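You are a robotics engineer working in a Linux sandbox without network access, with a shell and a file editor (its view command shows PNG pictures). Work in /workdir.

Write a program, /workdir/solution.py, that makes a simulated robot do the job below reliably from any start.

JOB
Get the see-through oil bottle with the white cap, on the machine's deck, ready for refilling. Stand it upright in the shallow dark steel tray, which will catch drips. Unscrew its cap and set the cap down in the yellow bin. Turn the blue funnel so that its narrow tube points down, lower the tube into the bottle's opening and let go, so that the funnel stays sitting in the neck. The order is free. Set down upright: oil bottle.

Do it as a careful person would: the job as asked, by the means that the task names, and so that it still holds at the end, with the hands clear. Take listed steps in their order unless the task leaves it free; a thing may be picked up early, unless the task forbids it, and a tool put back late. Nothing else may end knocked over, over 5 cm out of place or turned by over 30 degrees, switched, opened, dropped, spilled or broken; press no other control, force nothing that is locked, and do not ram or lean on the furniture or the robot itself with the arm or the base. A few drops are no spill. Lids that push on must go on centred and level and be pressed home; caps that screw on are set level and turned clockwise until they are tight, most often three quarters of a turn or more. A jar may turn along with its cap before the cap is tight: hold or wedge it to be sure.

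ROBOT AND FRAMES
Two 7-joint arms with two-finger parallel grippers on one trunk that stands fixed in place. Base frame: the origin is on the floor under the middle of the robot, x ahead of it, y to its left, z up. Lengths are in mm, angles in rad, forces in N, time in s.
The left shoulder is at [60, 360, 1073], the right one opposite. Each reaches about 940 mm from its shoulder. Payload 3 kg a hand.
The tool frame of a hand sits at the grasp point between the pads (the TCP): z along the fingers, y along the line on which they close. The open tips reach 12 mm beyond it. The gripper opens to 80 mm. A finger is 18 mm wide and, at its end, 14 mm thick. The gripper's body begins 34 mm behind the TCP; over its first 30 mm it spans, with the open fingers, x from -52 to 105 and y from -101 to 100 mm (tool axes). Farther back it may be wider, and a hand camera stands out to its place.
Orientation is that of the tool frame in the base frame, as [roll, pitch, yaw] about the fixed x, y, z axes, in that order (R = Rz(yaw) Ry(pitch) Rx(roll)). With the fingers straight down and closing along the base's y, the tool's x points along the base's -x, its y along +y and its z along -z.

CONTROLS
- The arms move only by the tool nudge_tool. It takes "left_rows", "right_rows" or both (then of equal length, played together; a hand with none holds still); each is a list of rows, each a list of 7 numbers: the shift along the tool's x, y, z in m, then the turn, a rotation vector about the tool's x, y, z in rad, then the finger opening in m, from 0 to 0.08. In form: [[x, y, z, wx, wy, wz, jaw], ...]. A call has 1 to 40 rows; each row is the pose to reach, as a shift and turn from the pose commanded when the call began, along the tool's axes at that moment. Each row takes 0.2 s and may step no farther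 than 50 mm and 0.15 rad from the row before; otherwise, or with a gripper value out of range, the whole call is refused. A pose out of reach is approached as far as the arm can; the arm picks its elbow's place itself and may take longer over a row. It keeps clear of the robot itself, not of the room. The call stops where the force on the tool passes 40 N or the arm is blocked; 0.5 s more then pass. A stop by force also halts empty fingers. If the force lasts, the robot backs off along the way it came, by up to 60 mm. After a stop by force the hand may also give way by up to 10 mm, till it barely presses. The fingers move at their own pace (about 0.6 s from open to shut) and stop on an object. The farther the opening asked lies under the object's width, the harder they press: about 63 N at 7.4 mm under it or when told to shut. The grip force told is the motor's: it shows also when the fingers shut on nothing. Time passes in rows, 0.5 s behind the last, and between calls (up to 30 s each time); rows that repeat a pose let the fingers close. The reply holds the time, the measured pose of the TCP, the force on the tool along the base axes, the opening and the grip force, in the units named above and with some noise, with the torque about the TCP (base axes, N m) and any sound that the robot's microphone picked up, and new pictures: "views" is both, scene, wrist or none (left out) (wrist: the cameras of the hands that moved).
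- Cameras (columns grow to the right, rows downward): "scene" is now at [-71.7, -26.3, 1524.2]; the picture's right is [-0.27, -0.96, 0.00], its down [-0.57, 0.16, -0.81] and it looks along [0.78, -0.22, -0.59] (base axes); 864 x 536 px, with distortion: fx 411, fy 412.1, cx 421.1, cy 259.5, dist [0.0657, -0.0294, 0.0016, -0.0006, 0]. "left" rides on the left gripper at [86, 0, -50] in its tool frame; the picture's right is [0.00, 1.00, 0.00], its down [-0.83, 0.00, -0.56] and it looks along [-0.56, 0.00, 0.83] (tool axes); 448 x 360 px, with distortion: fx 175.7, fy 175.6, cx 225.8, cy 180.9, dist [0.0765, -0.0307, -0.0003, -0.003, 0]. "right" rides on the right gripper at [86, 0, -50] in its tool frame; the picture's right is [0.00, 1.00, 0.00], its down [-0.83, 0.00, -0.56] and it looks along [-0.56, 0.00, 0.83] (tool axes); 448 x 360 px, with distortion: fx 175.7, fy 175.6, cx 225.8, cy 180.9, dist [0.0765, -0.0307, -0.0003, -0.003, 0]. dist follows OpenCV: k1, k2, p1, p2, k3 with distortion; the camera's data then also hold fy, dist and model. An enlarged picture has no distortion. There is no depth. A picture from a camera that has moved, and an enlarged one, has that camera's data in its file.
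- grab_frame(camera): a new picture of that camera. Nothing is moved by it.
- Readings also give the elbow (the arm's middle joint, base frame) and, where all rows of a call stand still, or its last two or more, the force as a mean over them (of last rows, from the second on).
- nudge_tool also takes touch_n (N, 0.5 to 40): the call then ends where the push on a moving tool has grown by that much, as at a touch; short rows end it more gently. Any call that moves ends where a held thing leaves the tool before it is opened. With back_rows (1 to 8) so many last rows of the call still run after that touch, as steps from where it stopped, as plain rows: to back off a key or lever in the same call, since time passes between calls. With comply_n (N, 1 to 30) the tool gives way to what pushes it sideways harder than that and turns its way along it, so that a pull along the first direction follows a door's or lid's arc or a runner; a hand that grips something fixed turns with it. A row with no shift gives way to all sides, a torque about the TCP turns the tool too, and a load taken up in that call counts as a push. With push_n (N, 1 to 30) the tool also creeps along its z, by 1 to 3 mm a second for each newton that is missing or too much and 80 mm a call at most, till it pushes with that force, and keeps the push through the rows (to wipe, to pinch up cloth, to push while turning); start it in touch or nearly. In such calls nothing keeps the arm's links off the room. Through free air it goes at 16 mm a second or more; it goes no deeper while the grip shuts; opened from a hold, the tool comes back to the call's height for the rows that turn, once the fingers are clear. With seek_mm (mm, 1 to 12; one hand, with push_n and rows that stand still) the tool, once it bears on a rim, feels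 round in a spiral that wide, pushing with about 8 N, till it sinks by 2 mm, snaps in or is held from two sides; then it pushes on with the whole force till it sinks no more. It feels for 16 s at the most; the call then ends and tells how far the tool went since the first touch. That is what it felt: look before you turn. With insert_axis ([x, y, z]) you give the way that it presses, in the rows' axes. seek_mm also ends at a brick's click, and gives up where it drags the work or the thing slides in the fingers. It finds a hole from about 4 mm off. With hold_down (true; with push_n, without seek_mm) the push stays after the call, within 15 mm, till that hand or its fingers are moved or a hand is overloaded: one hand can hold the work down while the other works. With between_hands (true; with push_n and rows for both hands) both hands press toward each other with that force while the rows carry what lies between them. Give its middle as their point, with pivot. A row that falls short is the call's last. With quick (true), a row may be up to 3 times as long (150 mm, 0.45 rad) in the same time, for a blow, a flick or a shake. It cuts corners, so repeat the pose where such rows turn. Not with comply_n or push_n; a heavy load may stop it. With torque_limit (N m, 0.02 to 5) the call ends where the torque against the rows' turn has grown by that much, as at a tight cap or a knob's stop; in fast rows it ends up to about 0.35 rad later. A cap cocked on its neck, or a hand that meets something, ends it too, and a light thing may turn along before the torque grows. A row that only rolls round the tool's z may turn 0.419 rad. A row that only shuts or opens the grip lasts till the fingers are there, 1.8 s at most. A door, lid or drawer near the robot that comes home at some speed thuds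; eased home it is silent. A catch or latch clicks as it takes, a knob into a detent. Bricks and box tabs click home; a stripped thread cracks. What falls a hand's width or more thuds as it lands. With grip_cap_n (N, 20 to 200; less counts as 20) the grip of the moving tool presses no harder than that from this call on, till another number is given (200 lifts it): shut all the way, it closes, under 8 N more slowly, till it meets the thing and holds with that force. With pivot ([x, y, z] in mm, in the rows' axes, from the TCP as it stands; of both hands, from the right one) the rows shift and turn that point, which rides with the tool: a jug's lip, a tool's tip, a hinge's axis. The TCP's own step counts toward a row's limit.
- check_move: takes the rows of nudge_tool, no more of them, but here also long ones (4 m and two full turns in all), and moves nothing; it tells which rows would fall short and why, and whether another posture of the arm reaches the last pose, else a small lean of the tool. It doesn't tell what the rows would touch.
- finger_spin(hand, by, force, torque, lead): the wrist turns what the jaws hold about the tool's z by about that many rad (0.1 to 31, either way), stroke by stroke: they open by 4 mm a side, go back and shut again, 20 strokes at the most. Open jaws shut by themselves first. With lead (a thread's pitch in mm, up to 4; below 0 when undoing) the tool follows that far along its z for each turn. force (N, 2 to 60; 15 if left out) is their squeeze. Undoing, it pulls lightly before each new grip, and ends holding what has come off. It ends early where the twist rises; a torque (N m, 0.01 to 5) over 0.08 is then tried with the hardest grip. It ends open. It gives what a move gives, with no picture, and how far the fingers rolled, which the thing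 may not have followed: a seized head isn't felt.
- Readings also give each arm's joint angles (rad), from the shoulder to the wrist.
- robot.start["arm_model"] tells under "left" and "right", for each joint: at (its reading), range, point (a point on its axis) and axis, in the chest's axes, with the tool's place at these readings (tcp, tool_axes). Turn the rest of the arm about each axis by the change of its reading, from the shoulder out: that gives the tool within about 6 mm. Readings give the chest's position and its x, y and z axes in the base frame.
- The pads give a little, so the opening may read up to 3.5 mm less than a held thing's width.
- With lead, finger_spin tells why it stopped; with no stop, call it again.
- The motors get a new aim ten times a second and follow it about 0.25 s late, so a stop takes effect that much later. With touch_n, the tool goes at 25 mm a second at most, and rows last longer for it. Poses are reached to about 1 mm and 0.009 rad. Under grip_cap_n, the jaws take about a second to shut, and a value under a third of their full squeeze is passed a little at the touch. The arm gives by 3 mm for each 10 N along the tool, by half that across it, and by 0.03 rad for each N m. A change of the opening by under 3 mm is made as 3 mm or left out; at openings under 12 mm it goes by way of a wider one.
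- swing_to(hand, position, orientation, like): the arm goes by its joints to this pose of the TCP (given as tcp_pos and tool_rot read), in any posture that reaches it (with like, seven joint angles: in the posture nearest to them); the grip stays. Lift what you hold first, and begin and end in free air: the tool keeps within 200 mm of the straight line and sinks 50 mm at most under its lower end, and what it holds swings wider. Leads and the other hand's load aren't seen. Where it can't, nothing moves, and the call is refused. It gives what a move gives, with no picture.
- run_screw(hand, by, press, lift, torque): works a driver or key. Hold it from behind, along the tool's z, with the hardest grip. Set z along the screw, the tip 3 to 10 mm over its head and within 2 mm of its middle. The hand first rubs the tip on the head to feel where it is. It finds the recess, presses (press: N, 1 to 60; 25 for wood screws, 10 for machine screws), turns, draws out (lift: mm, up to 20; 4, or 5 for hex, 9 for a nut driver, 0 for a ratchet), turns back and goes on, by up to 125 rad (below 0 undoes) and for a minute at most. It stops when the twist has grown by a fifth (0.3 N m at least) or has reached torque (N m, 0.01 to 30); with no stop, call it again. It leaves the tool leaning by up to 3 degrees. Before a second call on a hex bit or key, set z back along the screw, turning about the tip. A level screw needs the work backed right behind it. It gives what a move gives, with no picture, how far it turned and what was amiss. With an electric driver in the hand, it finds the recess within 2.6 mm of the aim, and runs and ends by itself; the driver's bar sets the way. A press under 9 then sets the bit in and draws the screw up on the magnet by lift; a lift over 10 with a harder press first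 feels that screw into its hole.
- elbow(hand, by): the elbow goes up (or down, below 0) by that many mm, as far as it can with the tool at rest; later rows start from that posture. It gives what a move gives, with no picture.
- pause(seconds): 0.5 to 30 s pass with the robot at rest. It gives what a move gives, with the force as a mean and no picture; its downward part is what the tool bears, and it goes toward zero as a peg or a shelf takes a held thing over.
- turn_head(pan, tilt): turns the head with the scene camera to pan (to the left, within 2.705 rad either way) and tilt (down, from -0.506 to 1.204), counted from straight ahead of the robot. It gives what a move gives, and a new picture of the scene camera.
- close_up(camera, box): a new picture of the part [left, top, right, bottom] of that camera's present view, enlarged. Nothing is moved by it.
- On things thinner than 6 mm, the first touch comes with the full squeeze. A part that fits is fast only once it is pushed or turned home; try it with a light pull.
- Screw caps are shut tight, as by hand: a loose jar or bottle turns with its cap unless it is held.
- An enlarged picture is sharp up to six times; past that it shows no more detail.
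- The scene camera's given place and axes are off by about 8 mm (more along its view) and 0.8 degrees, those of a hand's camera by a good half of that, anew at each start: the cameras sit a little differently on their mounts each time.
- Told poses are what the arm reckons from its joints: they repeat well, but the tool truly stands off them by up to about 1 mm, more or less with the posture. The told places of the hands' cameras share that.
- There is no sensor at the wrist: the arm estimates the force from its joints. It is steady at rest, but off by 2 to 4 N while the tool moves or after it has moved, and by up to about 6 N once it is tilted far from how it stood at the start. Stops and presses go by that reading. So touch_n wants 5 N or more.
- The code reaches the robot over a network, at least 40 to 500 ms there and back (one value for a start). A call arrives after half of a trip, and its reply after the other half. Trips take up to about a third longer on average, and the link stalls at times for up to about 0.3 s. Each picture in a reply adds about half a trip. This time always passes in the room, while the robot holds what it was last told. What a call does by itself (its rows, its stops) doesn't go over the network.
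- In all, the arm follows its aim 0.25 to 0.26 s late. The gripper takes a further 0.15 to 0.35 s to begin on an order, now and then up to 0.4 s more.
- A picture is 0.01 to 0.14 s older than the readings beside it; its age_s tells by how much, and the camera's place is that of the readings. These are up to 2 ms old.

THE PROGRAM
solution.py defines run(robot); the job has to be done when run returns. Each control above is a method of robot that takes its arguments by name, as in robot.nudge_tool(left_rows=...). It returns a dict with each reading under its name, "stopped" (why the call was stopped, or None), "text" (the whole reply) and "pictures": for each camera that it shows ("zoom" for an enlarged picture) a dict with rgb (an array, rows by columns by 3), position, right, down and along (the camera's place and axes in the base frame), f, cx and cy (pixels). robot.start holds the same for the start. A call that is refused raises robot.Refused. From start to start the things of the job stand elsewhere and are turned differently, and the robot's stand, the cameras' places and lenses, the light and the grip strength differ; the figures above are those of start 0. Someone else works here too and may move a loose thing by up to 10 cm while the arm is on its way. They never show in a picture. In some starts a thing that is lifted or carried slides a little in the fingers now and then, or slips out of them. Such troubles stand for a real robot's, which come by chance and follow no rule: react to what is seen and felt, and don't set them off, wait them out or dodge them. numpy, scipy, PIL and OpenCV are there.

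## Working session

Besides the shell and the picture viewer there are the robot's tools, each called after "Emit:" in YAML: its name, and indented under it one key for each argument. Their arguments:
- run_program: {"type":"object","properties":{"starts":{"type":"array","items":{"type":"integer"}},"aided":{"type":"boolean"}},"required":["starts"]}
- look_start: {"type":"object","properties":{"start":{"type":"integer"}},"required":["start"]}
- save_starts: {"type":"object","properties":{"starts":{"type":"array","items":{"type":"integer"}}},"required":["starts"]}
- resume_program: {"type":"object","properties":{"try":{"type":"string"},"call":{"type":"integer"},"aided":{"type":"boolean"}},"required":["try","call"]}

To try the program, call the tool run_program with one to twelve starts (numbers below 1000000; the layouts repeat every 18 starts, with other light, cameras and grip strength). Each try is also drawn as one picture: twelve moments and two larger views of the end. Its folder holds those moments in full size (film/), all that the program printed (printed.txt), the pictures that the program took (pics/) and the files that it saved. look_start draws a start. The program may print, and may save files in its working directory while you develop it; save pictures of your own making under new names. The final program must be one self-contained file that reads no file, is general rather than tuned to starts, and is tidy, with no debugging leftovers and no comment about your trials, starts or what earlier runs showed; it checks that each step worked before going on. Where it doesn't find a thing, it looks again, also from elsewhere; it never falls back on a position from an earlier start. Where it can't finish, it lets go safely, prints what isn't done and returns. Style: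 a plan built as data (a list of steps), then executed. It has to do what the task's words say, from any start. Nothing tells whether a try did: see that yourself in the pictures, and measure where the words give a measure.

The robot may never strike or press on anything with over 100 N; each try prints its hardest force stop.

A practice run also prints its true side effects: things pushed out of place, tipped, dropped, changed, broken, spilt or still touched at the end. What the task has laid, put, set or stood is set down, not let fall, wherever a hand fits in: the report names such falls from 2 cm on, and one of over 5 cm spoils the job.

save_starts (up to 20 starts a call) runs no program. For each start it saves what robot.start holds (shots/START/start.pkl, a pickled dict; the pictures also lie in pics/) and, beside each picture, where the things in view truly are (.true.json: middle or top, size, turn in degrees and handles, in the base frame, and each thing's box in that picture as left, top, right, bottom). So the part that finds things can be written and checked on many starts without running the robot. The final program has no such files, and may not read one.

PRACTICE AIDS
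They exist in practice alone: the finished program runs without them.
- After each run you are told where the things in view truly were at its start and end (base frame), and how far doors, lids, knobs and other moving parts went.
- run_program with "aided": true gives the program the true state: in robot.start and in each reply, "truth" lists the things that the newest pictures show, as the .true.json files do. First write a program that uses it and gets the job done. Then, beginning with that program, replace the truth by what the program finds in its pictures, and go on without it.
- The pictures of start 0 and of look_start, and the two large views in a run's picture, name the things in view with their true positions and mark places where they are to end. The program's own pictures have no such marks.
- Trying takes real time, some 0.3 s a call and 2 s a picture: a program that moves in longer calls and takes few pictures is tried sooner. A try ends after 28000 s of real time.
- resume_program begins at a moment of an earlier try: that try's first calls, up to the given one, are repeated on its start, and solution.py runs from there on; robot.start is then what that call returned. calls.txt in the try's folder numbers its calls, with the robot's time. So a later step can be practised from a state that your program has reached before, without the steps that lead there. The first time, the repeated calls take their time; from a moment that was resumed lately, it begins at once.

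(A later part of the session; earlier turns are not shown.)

```bash
cd /workdir && ls && ls src dev && cat mk.sh && wc -l src/* && cat src/a_head.py src/b_geo.py
```

```text
dev
mk.sh
pics
runs
shots
solution.py
src
src_old
src_v2
start0
dev:
ba.pkl
ba.py
base.py
e1.py
e2.py
e3.py
e4.py
e5.py
e6.py
e7.py
e8.py
f1.py
f2.py
k2.py
k3.py
k4.py
k5.out
k5.py
kin.py
meas.py
mont.py
off.py
sm.sh
st.py
sub.py
tl.py
vw.py

src:
a_head.py
b_geo.py
c_arm.py
d1_engine.py
d2_sight.py
d_truth.py
e_job.py
z_log.py
#!/bin/bash
cd /workdir
cat src/a_head.py src/b_geo.py src/c_arm.py src/d1_engine.py src/d2_sight.py src/e_job.py > solution.py
if [ "$1" = dev ]; then cat src/z_log.py >> solution.py; else sed -i '/^ *note(/d' solution.py; fi
python3 -B -c "import solution" && wc -l solution.py
   45 src/a_head.py
  155 src/b_geo.py
  253 src/c_arm.py
  222 src/d1_engine.py
  126 src/d2_sight.py
   51 src/d_truth.py
  552 src/e_job.py
   55 src/z_log.py
 1459 total
"""Get the oil bottle ready for refilling.

The right hand stands the bottle in the tray, unscrews the cap while the left hand holds
the bottle, and sets the cap down in the bin. It then takes the funnel by its tube, turns
it over and passes it to the left hand, which lowers it into the neck by its rim.

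Lengths are in mm. Headings, pitches and rolls are in degrees, all other angles in rad.
"""
import math
from collections import Counter, namedtuple
from contextlib import suppress
from itertools import product

import cv2
import numpy as np
from scipy.spatial import cKDTree
from scipy.spatial.transform import Rotation

UP = np.array([0.0, 0.0, 1.0])

# The machine. Its frame lies on the deck, under the middle of the yellow housing's front.
DECK = 860.0
HOUSING_WIDTH, HOUSING_LOW, HOUSING_HIGH = 682.0, 169.0, 642.0
HOUSING_X, RISER_X, DECK_EDGE_X = -13.0, 37.0, -333.0

# Round things as (radius, height) outlines; open boxes as length, width and height.
BOTTLE = np.array([(36, 0), (36, 112), (14.5, 168), (17, 178), (17, 201)], float)
FUNNEL = np.array([(57.5, 0), (8.5, 70), (6, 125)], float)
CAP = np.array([(17, -8), (17, 8)], float)
OUTLINES = {"bottle": BOTTLE, "funnel": FUNNEL, "cap": CAP}
RESTING_TILTS = {"bottle": [(0, 8)], "funnel": [(0, 12), (100, 126)], "cap": [(0, 180)]}
BOXES = {"tray": (200.0, 300.0, 40.0), "bin": (200.0, 160.0, 100.0)}
BOX_FLOOR = 4.0
CAP_HEIGHT = 193.0      # of the cap's middle over the bottle's foot
TOP_GRIP = 198.0        # where the fingers take the cap on the bottle
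NECK_HEIGHT = 198.0
FUNNEL_SEAT = 68.0      # from the funnel's mouth to where its cone bears on the neck
CONE = math.radians(35)
EMPTY_WIDTH = 1.0       # shut fingers that read less than this hold nothing


class Trouble(Exception):
    """A step cannot go on as planned."""


# ---------------------------------------------------------------- geometry

def unit(v):
    return np.asarray(v, float) / np.linalg.norm(v)


def turn(vector):
    """The rotation matrix of a rotation vector."""
    x, y, z = vector
    angle = math.sqrt(x * x + y * y + z * z) + 1e-12
    K = np.array([[0, -z, y], [z, 0, -x], [-y, x, 0]]) / angle
    return np.eye(3) + math.sin(angle) * K + (1 - math.cos(angle)) * K @ K


def turn_vector(R):
    return Rotation.from_matrix(R).as_rotvec()


def yawed(degrees):
    return turn(UP * math.radians(degrees))


def axes(z, x):
    """The rotation with this z axis, and its x axis as near to x as can be."""
    z = unit(z)
    x = unit(x - z * (z @ x))
    return np.column_stack([x, np.cross(z, x), z])


def pointing(heading, pitch, roll=180):
    """Fingers along a heading, pitched down. The camera is on top at roll 0, below at 180."""
    return yawed(heading) @ turn([0, math.radians(90 + pitch), 0]) @ yawed(roll + 180)


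def heading_of(v):
    return math.degrees(math.atan2(v[1], v[0]))


class Pose:
    """A place and a rotation."""

    def __init__(self, p, R=np.eye(3)):
        self.p, self.R = np.array(p, float), np.array(R, float)
        self.x, self.y, self.z = self.R.T

    def __call__(self, points):
        return np.asarray(points) @ self.R.T + self.p

    def __matmul__(self, other):
        return Pose(self(other.p), self.R @ other.R)

    def inverse(self):
        return Pose(-self.R.T @ self.p, self.R.T)

    def shifted(self, shift):
        return Pose(self.p + shift, self.R)

    def raised(self, height):
        return self.shifted(height * UP)

    def backed(self, distance):
        return self.shifted(-distance * self.z)

    def distance(self, other):
        return float(np.linalg.norm(self.p - other.p))

    def angle(self, other):
        return float(np.linalg.norm(turn_vector(self.R.T @ other.R)))


def glide(a, b, step=35.0, long_way=False):
    """Poses on the straight line from a to b. The hand rolls the short or the long way."""
    axis = np.cross(a.z, b.z)
    swing = axis * math.atan2(np.linalg.norm(axis), a.z @ b.z) / (np.linalg.norm(axis) + 1e-12)
    roll = heading_of((turn(swing) @ a.R).T @ b.x)
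    if long_way:
        roll -= math.copysign(360, roll)
    angle = math.hypot(np.linalg.norm(swing), math.radians(roll))
    count = max(1, math.ceil(a.distance(b) / step), math.ceil(angle / 0.12))
    return [Pose(a.p + t * (b.p - a.p), turn(t * swing) @ a.R @ yawed(t * roll))
            for t in np.arange(1, count + 1) / count]


def through(poses, step=35.0):
    return [pose for a, b in zip(poses, poses[1:]) for pose in glide(a, b, step)]


def block(*spans, pitch=12.0):
    """Points on the faces of a box, given its x, y and z spans."""
    ticks = [np.linspace(a, b, math.ceil(abs(b - a) / pitch) + 1) for a, b in spans]
    points = np.array(list(product(*ticks)))
    return points[np.isclose(points[:, :, None], spans).any(axis=(1, 2))]


def rings(outline, count=16):
    """Points on the circles of a round thing."""
    angles = np.arange(count) * 2 * math.pi / count
    return np.array([(r * math.cos(a), r * math.sin(a), h) for r, h in outline for a in angles])


def skin(name):
    """Points all over a round thing."""
    radius, height = OUTLINES[name].T
    levels = np.union1d(height, np.arange(height[0], height[-1], 18))
    return rings(zip(np.interp(levels, height, radius), levels))


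GRIPPER_BODY = np.vstack([
    block((-20, 20), (-90, 90), (-100, -34)),
    block((-16, 16), (-101, 101), (-104, -35)),
    block((-31, 31), (-31, 31), (-100, -85)),
    block((-52, -30), (-16, 16), (-82, -47)),
    Pose([94, 0, -63], turn([0, -0.594, 0]))(block((-13, 13), (-13, 13), (-13, 13))),
    np.linspace([90, 0, -60], [25, 0, -97], 8)])
FINGER = np.vstack([block((-9, 9), (0, 14), (-7, 12)), block((-10, 10), (10, 26), (-34, -20))])


def hand_points(jaw):
    """Points on the hand, in the tool frame."""
    finger = FINGER + [0, jaw / 2, 0]
    return np.vstack([GRIPPER_BODY, finger, finger * [1, -1, 1]])


def upright(pose):
    return pose.z[2] > 0.98


def in_neck(bottle):
    """The pose of the funnel when it sits in the bottle's neck."""
    return Pose(bottle.raised(NECK_HEIGHT + FUNNEL_SEAT).p, np.diag([1, -1, -1]))


def outside_box(name, points):
    """How far points in a box's frame lie outside its walls (below 0: inside)."""
    length, width, _ = BOXES[name]
    return np.maximum(abs(points[..., 0]) - length / 2, abs(points[..., 1]) - width / 2)


def gaps(name, pose, points):
    """About how far each point is from a thing."""
    local = pose.inverse()(points)
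    x, y, z = local.T
    if name == "machine":
        deck = np.maximum(z, DECK_EDGE_X - x)
        return np.minimum.reduce([deck, RISER_X - x, np.maximum(HOUSING_X - x, HOUSING_LOW - z)])
    if name in BOXES:
        across, above = abs(outside_box(name, local)) - 4, z - BOXES[name][2]
    else:
        radius, height = OUTLINES[name].T
        across = 0.85 * (np.hypot(x, y) - np.interp(z, height, radius))
        above = np.maximum(z - height[-1], height[0] - z)
    corner = np.hypot(np.maximum(across, 0), np.maximum(above, 0))
    return corner + np.minimum(np.maximum(across, above), 0)
```

```bash
cd /workdir && cat src/c_arm.py
```

```text
# ---------------------------------------------------------------- arms

class Link:
    """The robot and its latest readings."""

    def __init__(self, robot):
        self.robot = robot
        self.readings = dict(robot.start)

    def call(self, control, **arguments):
        try:
            reply = getattr(self.robot, control)(**arguments)
        except self.robot.Refused as refusal:
            raise Trouble(f"{control} was refused: {refusal}") from None
        self.readings.update(reply)
        return reply


class Chain:
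    """The joints of one arm, to foresee where a path takes them."""

    ELBOW_STRAIGHT = 0.47

    def __init__(self, start, side):
        model = start["arm_model"][side]
        chest = Pose(start["chest position"], np.transpose(start["chest axes"]))
        self.zero = np.array(model["at"])
        self.low, self.high = np.transpose(model["range"])
        self.low[3] = self.ELBOW_STRAIGHT
        self.axes = [unit(chest.R @ axis) for axis in model["axis"]]
        self.points = chest(model["point"])
        self.tool = chest @ Pose(model["tcp"], axes(model["tool_axes"][2], np.array(model["tool_axes"][0])))
        self.shoulder = self.points[0]
        self.inward = 1 if side == "right" else -1

    def place(self, q):
        """Each joint's axis and point, and the tool's pose."""
        p, R, joints = np.zeros(3), np.eye(3), []
        for axis, point, angle in zip(self.axes, self.points, q - self.zero):
            joints.append((R @ axis, R @ point + p))
            R = R @ turn(axis * angle)
            p = joints[-1][1] - R @ point
        return (*np.swapaxes(joints, 0, 1), Pose(p, R) @ self.tool)

    def follow(self, q, path):
        """The joint angles along a path, or None if it leaves the reach."""
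        postures = []
        for goal in path:
            for _ in range(12):
                joint_axes, points, tool = self.place(q)
                error = np.r_[(goal.p - tool.p) / 300, turn_vector(goal.R @ tool.R.T)]
                if abs(error).max() < 0.002:
                    break
                J = np.c_[np.cross(joint_axes, tool.p - points) / 300, joint_axes].T
                change = J.T @ np.linalg.solve(J @ J.T + 0.001 * np.eye(6), error)
                q = np.clip(q + change * min(1, 0.3 / abs(change).max()), self.low, self.high)
            else:
                return None
            postures.append(q)
        return postures

    def spans(self, places, R):
        """Whether the arm is long enough to put the tool, so turned, at these places."""
        wrist = places - 207 * R[:, 2] - self.shoulder
        along = wrist @ R[:, 2]
        return np.hypot(along, np.sqrt((wrist ** 2).sum(-1) - along ** 2) - 88) < 715

    def slack(self, postures):
        """The least angle left to a joint's end."""
        return float(np.minimum(postures - self.low, self.high - postures).min())

    def balls(self, q):
        """Centres and radii of balls that cover the forearm and wrist."""
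        joint_axes, points, tool = self.place(q)
        elbow, wrist = points[3], points[5]
        plate = 80 * self.inward * joint_axes[5]
        forearm = wrist + 130 * joint_axes[4] * np.sign(joint_axes[4] @ (elbow - wrist))
        centres = [elbow, (elbow + forearm) / 2, forearm, wrist, wrist + plate, forearm + 0.7 * plate,
                   tool.backed(240).p, tool.backed(190).p, tool.backed(135).p]
        return np.array(centres), np.array([75, 65, 60, 55, 48, 48, 52, 50, 50])


class Arm:
    """One arm: its readings, its moves and the planning of its paths."""

    def __init__(self, link, side, things):
        self.link, self.side, self.things = link, side, things
        self.chain = Chain(link.readings, side)
        camera = link.readings["pictures"][side]
        view = np.column_stack([camera["right"], camera["down"], camera["along"]])
        self.mount = self.pose.inverse() @ Pose(camera["position"], view)
        self.aim = self.pose
        self.jaw = min(80.0, self.width)
        self.other = None
        self.load = None        # the name of the held thing
        self.inhand = None      # its pose in the tool frame

    def reading(self, name):
        return np.array(self.link.readings[f"{self.side}_{name}"], float)

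    @property
    def pose(self):
        return Pose(self.reading("tcp_pos"), Rotation.from_euler("xyz", self.reading("tool_rot")).as_matrix())

    @property
    def width(self):
        return float(self.reading("gripper_width"))

    @property
    def joints(self):
        return self.reading("joint angles")

    def heading_to(self, point):
        return heading_of(point - self.chain.shoulder)

    def hold(self, name):
        """Note that a thing now goes with the hand."""
        self.load, self.inhand = name, self.pose.inverse() @ self.things[name]

    def play(self, path, touch=None, firm=False):
        """Move through the poses; tell whether a touch ended the move.

        A firm move, in contact, counts from the pose last commanded, not the one measured.
        """
        if not firm:
            self.aim = self.pose
        options = {"touch_n": touch} if touch else {}
        while path:
            back = self.aim.inverse()
            count = next((k for k, pose in enumerate(path[:40]) if self.aim.angle(pose) > 2.8), 40)
            part, path = path[:count], path[count:]
            rows = [[*(shift.p / 1000), *turn_vector(shift.R), self.jaw / 1000]
                    for shift in (back @ pose for pose in part)]
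            reply = self.link.call("nudge_tool", **{f"{self.side}_rows": np.array(rows).tolist()}, **options)
            stop = reply["stopped"]
            if "out of reach" in reply["text"] and (self.pose.distance(part[-1]) > 4 or self.pose.angle(part[-1]) > 0.04):
                stop = stop or "its goal is out of reach"
            self.aim = self.pose if stop else part[-1]
            self.mind_load()
            if stop and "as much as was asked" in stop:
                return True
            if stop:
                raise Trouble(f"the {self.side} hand stopped: {stop}")
        return False

    def mind_load(self):
        """Let the load's pose follow the hand, as long as the fingers are not empty."""
        name = self.load
        if name and self.width < EMPTY_WIDTH:
            self.load = None
            del self.things[name]
            raise Trouble(f"the {name} has slipped out of the {self.side} hand")
        if name:
            self.things[name] = self.pose @ self.inhand

    def move(self, *goals, step=30.0, touch=None, firm=False):
        return self.play(through([self.aim if firm else self.pose, *goals], step), touch, firm)

    def feel(self, goal, step, touch):
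        """Move on till something is in the way; a touch counts if it comes again at the same place."""
        last = None
        for _ in range(5):
            if not self.move(goal, step=step, touch=touch) or (last and self.pose.distance(last) < 1.5):
                return
            last = self.pose
            self.move(last.shifted(2 * unit(last.p - goal.p)))

    def set_down(self, goal, limit, beyond=8):
        """Lower the load till it rests. If that is not within the limit of the goal, rise again."""
        above = self.pose
        try:
            self.feel(goal.raised(-beyond), step=4, touch=6)
            if self.pose.distance(goal) > limit:
                raise Trouble(f"the {self.load} has caught on something")
        except Trouble:
            self.move(above, step=8)
            raise

    def lift(self):
        """Take the load straight off its support, then on up the roomiest way."""
        self.move(self.pose.raised(10), step=5)
        sideways = [np.zeros(3), *rings([(30, 0), (60, 0)], 8)]
        ways = [glide(self.pose, self.pose.raised(45).shifted(shift), 10) for shift in sideways]
        ways = [way for way in ways if self.chain.follow(self.joints, way)]
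        if ways:
            self.play(max(ways, key=lambda way: np.mean([min(12, self.clearance([pose])) for pose in way]) - 0.1 * len(way)))

    def grip(self, jaw):
        """Set the opening and wait for the fingers."""
        self.jaw = jaw
        self.play([self.aim] * 4, firm=True)
        return self.width

    def release(self, jaw):
        self.load = None
        self.grip(jaw)

    def clearance(self, path, postures=(), jaw=None, ignore=()):
        """The least gap that the hand, its load and the arm leave to the things and the other arm."""
        points = hand_points(max(self.width, self.jaw) if jaw is None else jaw)
        if self.load:
            points = np.vstack([points, self.inhand(skin(self.load))])
        points = np.vstack([pose(points) for pose in path])
        radii = np.zeros(len(points))
        for q in postures:
            centres, sizes = self.chain.balls(q)
            points, radii = np.vstack([points, centres]), np.r_[radii, sizes - 8]
        found = [gaps(name, pose, points) for name, pose in self.things.items() if name not in (self.load, *ignore)]
        hand = cKDTree(self.other.pose(hand_points(self.other.width)))
        found.append(hand.query(points, distance_upper_bound=130)[0] - 10)
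        for centre, size in zip(*self.other.chain.balls(self.other.joints)):
            found.append(np.linalg.norm(points - centre, axis=1) - size - 5)
        return float((np.min(found, axis=0) - radii).min())

    def route(self, goal, then=(), gap=15.0, slack=0.2, step=35.0):
        """A clear path to the goal from which the joints can go on through further poses."""
        start, joints = self.pose, self.joints
        at_goal = self.clearance([goal])
        if at_goal < 4 or not all(self.chain.spans(pose.p, pose.R) for pose in (goal, *then)):
            return None
        gap = min(gap, self.clearance([start]) - 1, at_goal - 1)
        slack = min(slack, self.chain.slack(joints) - 0.02)
        arm_gap = min(gap, 5, self.clearance([start], [joints]) - 1)
        for level, long_way in product((0, 1130, 1200, 1270), (False, True)):
            first, last = (self.lifted(pose, level) for pose in (start, goal))
            path = glide(first, last, step, long_way)
            if level:
                path = glide(start, first, step) + path + glide(last, goal, step)
            if self.clearance(through([start, *path], 14)) < gap:
                continue
            postures = self.chain.follow(joints, path + through([goal, *then]))
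            if postures and self.chain.slack(postures) >= slack and self.clearance([goal], postures[::2]) >= arm_gap:
                return path
        return None

    def lifted(self, pose, level):
        """The pose raised to a level, and drawn in where that would stretch the arm."""
        rise = max(0.0, level - pose.p[2])
        out = (pose.p - self.chain.shoulder) * [1, 1, 0]
        return pose.raised(rise).shifted(-unit(out) * (0.35 * rise if np.linalg.norm(out) > 800 else 0))

    def try_go(self, goal, then=(), step=35.0):
        """Move to the goal by a clear path; tell whether there was one."""
        path = self.route(goal, then, step=step) or self.route(goal, then, gap=6, slack=0.05, step=step)
        if path:
            self.play(path)
        return bool(path)

    def go(self, goal, then=(), step=35.0):
        if not self.try_go(goal, then, step):
            raise Trouble(f"the {self.side} hand finds no clear way")
```

```bash
cd /workdir && cat src/d1_engine.py
```

```text
# ---------------------------------------------------------------- pictures

YELLOW, BLUE, WHITE = np.array([(0.4, 0.4, -0.8), (-0.9, -0.1, 1.0), (-0.1, 0.0, 0.8)])
TINTS = {"machine": YELLOW, "bin": YELLOW, "funnel": BLUE, "cap": WHITE, "fingers": -YELLOW}


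def lathe(*outlines):
    return [rings(outline, 40) for outline in outlines]


def rounded(length, width, height):
    """Points round a level rectangle with rounded corners."""
    circle = rings([(8, height)], 20) @ yawed(9)
    return circle + np.sign(circle) * [length / 2 - 8, width / 2 - 8, 0]


def fingers(jaw, margin=0.0):
    """The convex parts of both fingers in the tool frame, grown by a margin."""
    parts = []
    for corners, side in product(FINGER_PIECES, (1, -1)):
        corners = corners + margin * np.sign(corners - corners.mean(0)) + [jaw / 2, 0]
        parts.append(np.array([(x, side * y, z) for x in (-6.4 - margin, 11 + margin) for y, z in corners]))
    return parts


# What the things look like: convex parts, each given by its corners.
FINGER_PIECES = np.array([[(-0.7, 7.6), (12.8, 7.6), (-0.7, -6.9), (12.8, -6.9)],
                          [(6.4, -6.9), (13.9, -6.9), (15.9, -25), (23.8, -23)],
                          [(10, -25), (23.8, -23), (9.3, -40), (24, -40)]])
PALM = block((-15, 12), (-90, 90), (-50, -34), pitch=30)
OPEN_BOTTLE = lathe([(32, 0), (36.3, 4), (36.3, 106), (35.7, 118), (31, 130), (13.4, 170)],
                    [(14, 160), (14, NECK_HEIGHT)], [(17, 180.7), (17, 182.3)])
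TAB = np.array([(x, side * y, z) for x, y in ((55, 13), (72, 11), (77.5, 6)) for side in (1, -1) for z in (0, 2)])
LOOKS = {
    "machine": [np.array(list(product([0], (-HOUSING_WIDTH / 2, HOUSING_WIDTH / 2), (HOUSING_LOW, HOUSING_HIGH))))],
    "tray": [rounded(198, 297, 38)],
    "bin": [np.vstack([rounded(197, 159, 0), rounded(201, 163, 90)]),
            np.vstack([rounded(206, 166, 95), rounded(206, 166, 100)])],
    "funnel": lathe([(57, 0), (57.8, 6.5), (8, 73.4)], [(8.6, 66), (6, 125)]),
    "cap": lathe(CAP),
    "bottle": OPEN_BOTTLE + lathe(CAP + [0.2, CAP_HEIGHT + 0.6]),
}
TOPPLED = {"bottle": (36, 90), "funnel": (53, 113), "cap": (17, 90)}    # the origin's height, and the tilt


def contrast(name, inner, outer):
    """How well two colours fit the inside and outside of a thing's outline, from 0 to 1."""
    change = (inner - outer) / (30 + (inner + outer).mean(-1, keepdims=True) / 2)
    if name in TINTS:
        return np.tanh(np.maximum(change @ TINTS[name], 0) / 0.25)
    stressed = 4 * change - 3 * change.mean(-1, keepdims=True)    # hue counts for more than brightness
    return np.tanh(np.linalg.norm(stressed, axis=-1) / 0.45)


class Picture:
    """A picture and its camera's pose. Blinds are convex things that block the view."""

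    def __init__(self, raw, camera, blinds=()):
        self.camera = camera
        self.f = np.array([raw["f"], raw.get("fy", raw["f"])])
        self.centre = np.array([raw["cx"], raw["cy"]]) - 0.5
        self.dist = raw.get("dist", np.zeros(5))
        self.rgb = cv2.GaussianBlur(raw["rgb"].astype(np.float32), (0, 0), 0.8)
        self.size = np.array(self.rgb.shape[1::-1])
        self.clear = np.zeros(self.rgb.shape[:2], np.float32)
        self.clear[3:-3, 3:-3] = 1
        for corners in blinds:
            cv2.fillConvexPoly(self.clear, cv2.convexHull(self.pixels(corners).round().astype(np.int32)), 0)

    def rays(self, points):
        local = (points - self.camera.p) @ self.camera.R
        return local[..., :2] / np.maximum(local[..., 2:], 5)

    def pixels(self, points):
        rays = self.rays(points)
        k1, k2, p1, p2, k3 = self.dist
        near = np.clip(rays, -1.4, 1.4)
        square = np.minimum((near ** 2).sum(-1, keepdims=True), 2.6)
        bend = square * (k1 + square * (k2 + square * k3)) + 2 * (near * [p2, p1]).sum(-1, keepdims=True)
        return self.centre + self.f * (rays + near * bend + square * [p2, p1])

    def scale(self, point):
        """Pixels to the millimetre at a point."""
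        return self.f[0] / max(40.0, (point - self.camera.p) @ self.camera.z)

    @staticmethod
    def sample(image, pixels):
        grid = np.atleast_3d(pixels.T).T.astype(np.float32) if pixels.ndim < 3 else pixels.astype(np.float32)
        values = cv2.remap(image, grid.reshape(-1, pixels.shape[-2], 2), None, cv2.INTER_LINEAR,
                           borderMode=cv2.BORDER_REPLICATE)
        return values.reshape(pixels.shape[:-1] + image.shape[2:])

    def shows(self, points):
        """The share of the points that are in view."""
        return float(self.sample(self.clear, self.pixels(points)).mean())

    def outline(self, parts, pose, spacing=4.0):
        """Points on a thing's outline, in its own frame, and their outward normals in the picture."""
        hulls, points, normals = [], [], []
        for part in parts:
            flat = self.rays(pose(part)) * self.f
            order = cv2.convexHull(flat.astype(np.float32), returnPoints=False)[:, 0]
            corners, sides = part[order], np.roll(flat[order], -1, 0) - flat[order]
            lengths = np.linalg.norm(sides, axis=1) + 1e-9
            outward = sides[:, ::-1] * [1, -1] / lengths[:, None]
            hulls.append((outward, (outward * flat[order]).sum(1)))
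            ends = np.cumsum(np.minimum(lengths, 600))
            marks = np.arange(0.5, ends[-1], spacing)
            k = np.searchsorted(ends, marks)
            share = ((ends[k] - marks) / np.minimum(lengths[k], 600))[:, None]
            points.append(corners[k] * share + np.roll(corners, -1, 0)[k] * (1 - share))
            normals.append(outward[k])
        points, normals = np.vstack(points), np.vstack(normals)
        beyond = self.rays(pose(points)) * self.f + 0.5 * normals
        free = np.all([(beyond @ outward.T > offsets).any(1) for outward, offsets in hulls], axis=0)
        return points[free], normals[free]

    def match(self, name, pixels, normals, span):
        """The contrast across an outline at each of its points, and which of them are in view."""
        along = normals[..., ::-1] * [1, -1]
        inner, outer, before, after = (self.sample(self.rgb, pixels + span * way)
                                       for way in (-normals, normals, -along, along))
        askew = np.linalg.norm(before - after, axis=-1) / (np.linalg.norm(inner - outer, axis=-1) + 1e-3)
        seen = self.sample(self.clear, pixels)
        return contrast(name, inner, outer) * np.clip(1.5 * (1 - askew), 0, 1) * seen, seen

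    def edges(self, name, pixels, normals, reach):
        """How far out along each normal the best edge lies, and how strong it is."""
        offsets = np.linspace(-reach, reach, 2 * math.ceil(reach) + 1)
        line = pixels[:, None] + offsets[:, None] * normals[:, None]
        strength, _ = self.match(name, line, normals[:, None], 1.2)
        rise = np.arctanh(np.minimum(strength, 0.9999999))
        best = (rise * np.exp(-0.7 * (offsets / reach) ** 2)).argmax(1)
        rows, inside = np.arange(len(best)), np.clip(best, 1, len(offsets) - 2)
        before, peak, after = (rise[rows, inside + k] for k in (-1, 0, 1))
        fine = np.clip((after - before) / np.maximum(2 * (2 * peak - before - after), 1e-6), -1, 1)
        return offsets[inside] + fine * (offsets[1] - offsets[0]), strength[rows, best] * (best == inside)


def nudged(pose, change):
    return Pose(pose.p + change[:3], turn(change[3:]) @ pose.R)


def fit(pictures, name, parts, guess, freedom, doubt):
    """Lay a thing's outline on the edges in the pictures; give the share that fits, and the pose.

    freedom holds the spread allowed to each shift and turn; doubt is how far off the guess may be.
    Besides the pose, each picture may slide by a pixel or so, for the error in its camera's aim.
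    """
    freedom, state = np.array(freedom, float), np.zeros(6 + 2 * len(pictures))
    for narrowing in (1, 1, 0.6, 0.35, 0.2, 0.1, 0, 0):
        pose = nudged(guess, state[:6] * freedom)
        columns, in_view = [], 0
        for k, picture in enumerate(pictures):
            points, normals = picture.outline(parts, pose)
            if len(points) < 3:
                continue
            slide = slice(6 + 2 * k, 8 + 2 * k)
            pixels, scale = picture.pixels(pose(points)), picture.scale(pose(points).mean(0))
            reach = max(3.0, 2 * scale, narrowing * doubt * scale)
            offsets, strength = picture.edges(name, pixels + state[slide], normals, reach)
            moves = [picture.pixels(nudged(pose, 0.001 * change)(points)) - pixels for change in np.diag(freedom)]
            J = np.zeros((len(points), len(state)))
            J[:, :6], J[:, slide] = (np.array(moves) * normals).sum(-1).T * 1000, normals
            columns.append((J, offsets, strength, np.full(len(points), reach)))
            in_view += picture.sample(picture.clear, pixels).sum()
        if in_view < 8:
            return 0.0, pose
        J, errors, weights, reaches = map(np.concatenate, zip(*columns))
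        step = np.zeros(len(state))
        for _ in range(5):
            trust = weights / (1 + (3 * (errors - J @ step) / reaches) ** 2) ** 2 / 4
            step = np.linalg.solve(J.T @ (trust[:, None] * J) + np.eye(len(state)), J.T @ (trust * errors) - state)
        state = state + step
    fitting = np.minimum(1, weights / 0.4) * (abs(errors - J @ step) < reaches / 2)
    pose = nudged(guess, state[:6] * freedom)
    shown = max(picture.shows(pose(np.vstack(parts))) for picture in pictures)
    return float(fitting.sum() / (in_view + 3)) * min(1, 3 * shown), pose


def best_fit(pictures, name, parts, guesses, freedom, doubt):
    return max((fit(pictures, name, parts, guess, freedom, doubt) for guess in guesses), key=lambda found: found[0])


def with_tab(pictures, funnel):
    """The funnel's pose, turned so that its x axis points to the tab if that is in view."""
    best = 0.5, funnel
    for picture, yaw in product(pictures, range(0, 360, 3)):
        pose = funnel @ Pose([0, 0, 0], yawed(yaw))
        points, normals = picture.outline([TAB, LOOKS["funnel"][0]], pose, 2.0)
        on_tab = points[:, 0] > 62
        if on_tab.sum() > 3:
            span = max(1.2, 3 * picture.scale(pose.p))
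            strength, _ = picture.match("funnel", picture.pixels(pose(points[on_tab])), normals[on_tab], span)
            best = max(best, (strength.sum() / (on_tab.sum() + 3), pose), key=lambda entry: entry[0])
    return best[1]


def scan(picture, name, parts, rests, low, high, step):
    """The likeliest poses of a thing between two corners of the deck, given how it may rest."""
    tile = np.array(list(product(np.arange(-4, 5) * step, np.arange(-4, 5) * step, [0])))
    counts = np.ceil((np.subtract(high, low)) / (9 * step)).astype(int)
    middles = [(a + b) / 2 + (np.arange(n) - (n - 1) / 2) * 9 * step for a, b, n in zip(low, high, counts)]
    corners, found = np.vstack(parts), []
    for x, y in product(*middles):
        best = (0.0, None)
        for rest in rests:
            pose = rest.shifted([x, y, 0])
            if not picture.shows(pose(corners)):
                continue
            points, normals = picture.outline(parts, pose, 7.0)
            if len(points) > 5:
                span = max(1.2, 0.7 * step * picture.scale(pose(points).mean(0)))
                strength, seen = picture.match(name, picture.pixels(pose(points) + tile[:, None]), normals, span)
                scores = strength.sum(1) / (seen.sum(1) + 0.3 * (1 - seen).sum(1) + 3)
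                if scores.max() > best[0]:
                    best = scores.max(), pose.shifted(tile[scores.argmax()])
        if best[1]:
            found.append(best)
    return [pose for _, pose in sorted(found, key=lambda entry: -entry[0])]
```

```bash
cd /workdir && cat src/d2_sight.py src/z_log.py
```

```text
LOOSE = [10] * 3 + [0.15] * 3    # the freedom of a thing that does not rest on the deck


def resting_poses(name, toppled=False):
    """The ways in which a thing may rest on the deck."""
    if toppled:
        height, tilt = TOPPLED[name]
        lying = turn([0, math.radians(tilt), 0])
        return [Pose([0, 0, DECK + height], yawed(yaw) @ lying) for yaw in range(0, 360, 12)]
    yaws = range(0, 180, 6) if name in BOXES else [0]
    return [Pose([0, 0, DECK + (CAP[1, 1] if name == "cap" else 0)], yawed(yaw)) for yaw in yaws]


class Sight:
    """Finds things with the hand cameras and keeps their poses up to date."""

    LIKELY, SURE = 0.6, 0.8     # shares of an outline that must fit

    def __init__(self, link, things):
        self.link, self.things = link, things
        self.looks = dict(LOOKS)
        self.doubted = set()    # things that may not be where they were last
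        self.sharpest = {}      # for each thing, its best sighting since it last moved: the sharpness and the pose

    def knows(self, name):
        return name in self.things and name not in self.doubted

    def picture(self, arm):
        raw = self.link.call("grab_frame", camera=arm.side)["pictures"][arm.side]
        blinds = [*fingers(arm.width, 1.5), PALM + [3, 0, 1]]
        if arm.load == "cap":
            blinds.append(arm.inhand(rings(CAP * 1.2)))
        return Picture(raw, arm.pose @ arm.mount, [arm.pose(part) for part in blinds])

    def calibrate(self, arm):
        """Find how the camera sits on the hand, from the shut fingers in front of the housing."""
        arm.grip(0)
        pixels = Picture(self.link.robot.start["pictures"][arm.side], arm.mount).pixels(np.vstack(fingers(0)[:4]))
        box = [*(pixels.min(0) - 20), *(pixels.max(0) + [20, 0])]
        raw = self.link.call("close_up", camera=arm.side, box=[int(edge) for edge in box])["pictures"]["zoom"]
        arm.grip(80)
        parts = [arm.mount.inverse()(part) for part in (*fingers(0), PALM)]
        guesses = [Pose([x, y, 0]) for x, y in product((-5, 0, 5), repeat=2)]
        share, pose = best_fit([Picture(raw, Pose([0, 0, 0]))], "fingers", parts, guesses, [4] * 3 + [0.006] * 3, 5)
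        if share > self.LIKELY:
            arm.mount = arm.mount @ pose.inverse()
        return share > self.LIKELY

    def settled(self, name, pose):
        """The pose of an upright thing, put on the deck or on the floor of the box that it is in."""
        boxed = name in OUTLINES and any(outside_box(box, self.things[box].inverse()(pose.p)) < 0
                                         for box in BOXES if box in self.things)
        return pose.raised(resting_poses(name)[0].p[2] + BOX_FLOOR * boxed - pose.p[2])

    def refine(self, pictures, name, guess, doubt=12):
        """Fit a thing that rests on the deck."""
        if name == "machine":
            freedom = [30, 30, 0, 0, 0, 0]
        elif upright(guess):
            guess, freedom = self.settled(name, guess), [20, 20, 0.7, 0, 0, 0.2 * (name in BOXES)]
        else:
            freedom = [20, 20, 10, 0.2, 0.2, 0.3]
        return fit(pictures, name, self.looks[name], guess, freedom, doubt / 2 if name == "cap" else doubt)

    def search(self, pictures, name, low, high, toppled=False):
        """Fits of a thing between two corners of the deck."""
        rests, step = resting_poses(name, toppled), 4 if name == "cap" else 8
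        return [self.refine(pictures, name, guess) for picture in pictures
                for guess in scan(picture, name, self.looks[name], rests, low, high, step)[:5]]

    def accept(self, pictures, name, fits):
        """Take the best fit as the thing's pose, if it is good enough."""
        share, pose = max(fits, key=lambda found: found[0], default=(0, None))
        if share <= self.LIKELY:
            return False
        if name == "funnel" and pose.p[2] < DECK + 70:
            pose = with_tab(pictures, pose)
        sharpness = min(share, 1) ** 3 * max(picture.scale(pose.p) for picture in pictures)
        former, kept = self.sharpest.get(name, (0, None))
        if not (kept is self.things.get(name) and former > 2 * sharpness and pose.distance(kept) < 6 and upright(pose)):
            self.things[name], self.sharpest[name] = pose, (sharpness, pose)
        self.doubted.discard(name)
        return True

    def find(self, pictures, name):
        """Look for a thing all over the deck."""
        corners = [(850, -480), (1150, -180)]
        if name != "machine":
            corners = self.things["machine"]([(DECK_EDGE_X, -380, 0), (RISER_X, 700, 0)])[:, :2]
        fits = self.search(pictures, name, *corners)
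        if name == "funnel" and "bottle" in self.things:
            fits.append(fit(pictures, name, self.looks[name], in_neck(self.things["bottle"]), LOOSE, 10))
        if name in TOPPLED and not any(share > self.SURE for share, _ in fits):
            fits += self.search(pictures, name, *corners, toppled=True)
        return self.accept(pictures, name, fits)

    def check(self, pictures, name):
        """Look for a thing where it was last, and near there."""
        pose = self.things[name]
        share, found = max((self.refine(pictures, name, pose, doubt) for doubt in (4, 12)), key=lambda found: found[0])
        fits = [(share + 0.15 * (found.distance(pose) < 8), found)]
        if share < self.SURE:
            fits += self.search(pictures, name, pose.p[:2] - 130, pose.p[:2] + 130, not upright(pose))
        self.doubted.add(name)
        return self.accept(pictures, name, fits)

    def find_in(self, pictures, name, box):
        """Look for a thing within a box."""
        middle, back = self.things[box].p[:2], self.things[box].inverse()
        for toppled in (False, True):
            fits = self.search(pictures, name, middle - 105, middle + 105, toppled)
            if self.accept(pictures, name, [found for found in fits if outside_box(box, back(found[1].p)) < -10]):
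                return True
        return False

    def track(self, pictures, name, tool):
        """Look for a thing that is off the deck and may have swung about a tool's pads."""
        inhand, fits = tool.inverse() @ self.things[name], []
        for swing in (0, 0.15, -0.15, 0.35, -0.35):
            guess = tool @ Pose([0, 0, 0], turn([0, swing, 0])) @ inhand
            fits.append(fit(pictures, name, self.looks[name], guess, LOOSE, 10))
            if fits[-1][0] > self.SURE:
                break
        return self.accept(pictures, name, fits)




import pickle as _pickle, time as _time
np.set_printoptions(precision=1,suppress=True,linewidth=200)
_NAMES={'bottle':'lube oil bottle','cap':'lube oil bottle cap','funnel':'funnel','tray':'purge tray','bin':'yellow regrind bin'}
_f=[None]
def note(*a):
    if _f[0] is None: _f[0]=open('log.txt','w')
    print(*a,file=_f[0],flush=True)
_call=Link.call
def _logged(s,control,**a):
    rep=_call(s,control,**a)
    s.n=getattr(s,'n',0)+1
    l=s.readings
    if control=='nudge_tool':
        h='left' if 'left_rows' in a else 'right'
        extra=[x for x in rep['text'].split('\n') if not x.startswith(('left_','right_','clock','chest','head pan','left joints allow','right joints allow'))]
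        note(f"{s.n} {h[0]} t{l['clock']} n{len(a[h+'_rows'])} {l[h+'_tcp_pos']} F{l[h+'_contact_force']} w{l[h+'_gripper_width']}/{l[h+'_grasp_force']} q{np.round(l[h+'_joint angles'],2).tolist()}".replace(', ',' '),*( ['>>',*[e[:200] for e in extra]] if extra else []))
    seen=s.__dict__.setdefault('seen',{})
    for t in rep.get('truth') or []:
        if 'tilt' in t:
            o=seen.get(t['name'])
            if o is None or np.linalg.norm(np.subtract(o['centre'],t['centre']))>2.5 or abs(o['tilt']-t['tilt'])>2:
                note('      *',t['name'],t['centre'],t['yaw'],t['tilt'])
            seen[t['name']]=t
    if control in('grab_frame','close_up'):
        last={k:v for k,v in l.items() if k not in('pictures','arm_model','text')}
        _pickle.dump({'pic':list(rep['pictures'].values())[0],'last':last},open(f"v{s.n:03d}_{a['camera']}{'_zoom'*(control=='close_up')}.pkl",'wb'))
    return rep
Link.call=_logged
_accept=Sight.accept
def _acc(s,pictures,name,fits):
    ok=_accept(s,pictures,name,fits); fits=sorted(fits,key=lambda f:-f[0]); t=s.link.seen.get(_NAMES.get(name)); err=''
    if fits:
        q,p=fits[0]; p=s.things[name] if ok else p
        second=max([a for a,b in fits if b.distance(p)>15],default=0); tilt=math.degrees(math.acos(np.clip(p.z[2],-1,1)))
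        if t:
            c=p({'bottle':[0,0,99],'funnel':[10,0,62.5],'cap':[0,0,0],'tray':[0,0,20],'bin':[0,0,50]}[name])
            err=f"err {c-t['centre']} dtilt {tilt-t['tilt']:.1f}"+(' BAD' if ok and np.linalg.norm(c-t['centre'])>6 else '')
        note(f"   {s.link.n} see {name} x{len(pictures)} {'ok' if ok else 'NO'} q{q:.2f}/{second:.2f} n{len(fits)} {p.p} tilt {tilt:.1f} yaw {heading_of(p.x):.0f} {err}")
    return ok
Sight.accept=_acc
_cal=Sight.calibrate
_bf=best_fit
def best_fit(*a):
    r=_bf(*a); note('   cal',round(r[0],2),r[1].p); return r
def _dump(job):
    _pickle.dump(dict(things={k:(v.p,v.R) for k,v in job.things.items()},capped=job.capped,arms={a.side:dict(mount=(a.mount.p,a.mount.R),load=a.load,inhand=a.inhand and (a.inhand.p,a.inhand.R),jaw=a.jaw) for a in (job.left,job.right)},readings={k:v for k,v in job.link.readings.items() if k!='truth'}),open(f"s{getattr(job.link,'n',0):03d}.pkl",'wb'))
_attempt=attempt
def attempt(job,step):
    _dump(job); t=_time.process_time(); _attempt(job,step); note('cpu',round(_time.process_time()-t,1))
_sb=Job.step_back
def _sb2(job):
    _dump(job); _sb(job)
Job.step_back=_sb2
```

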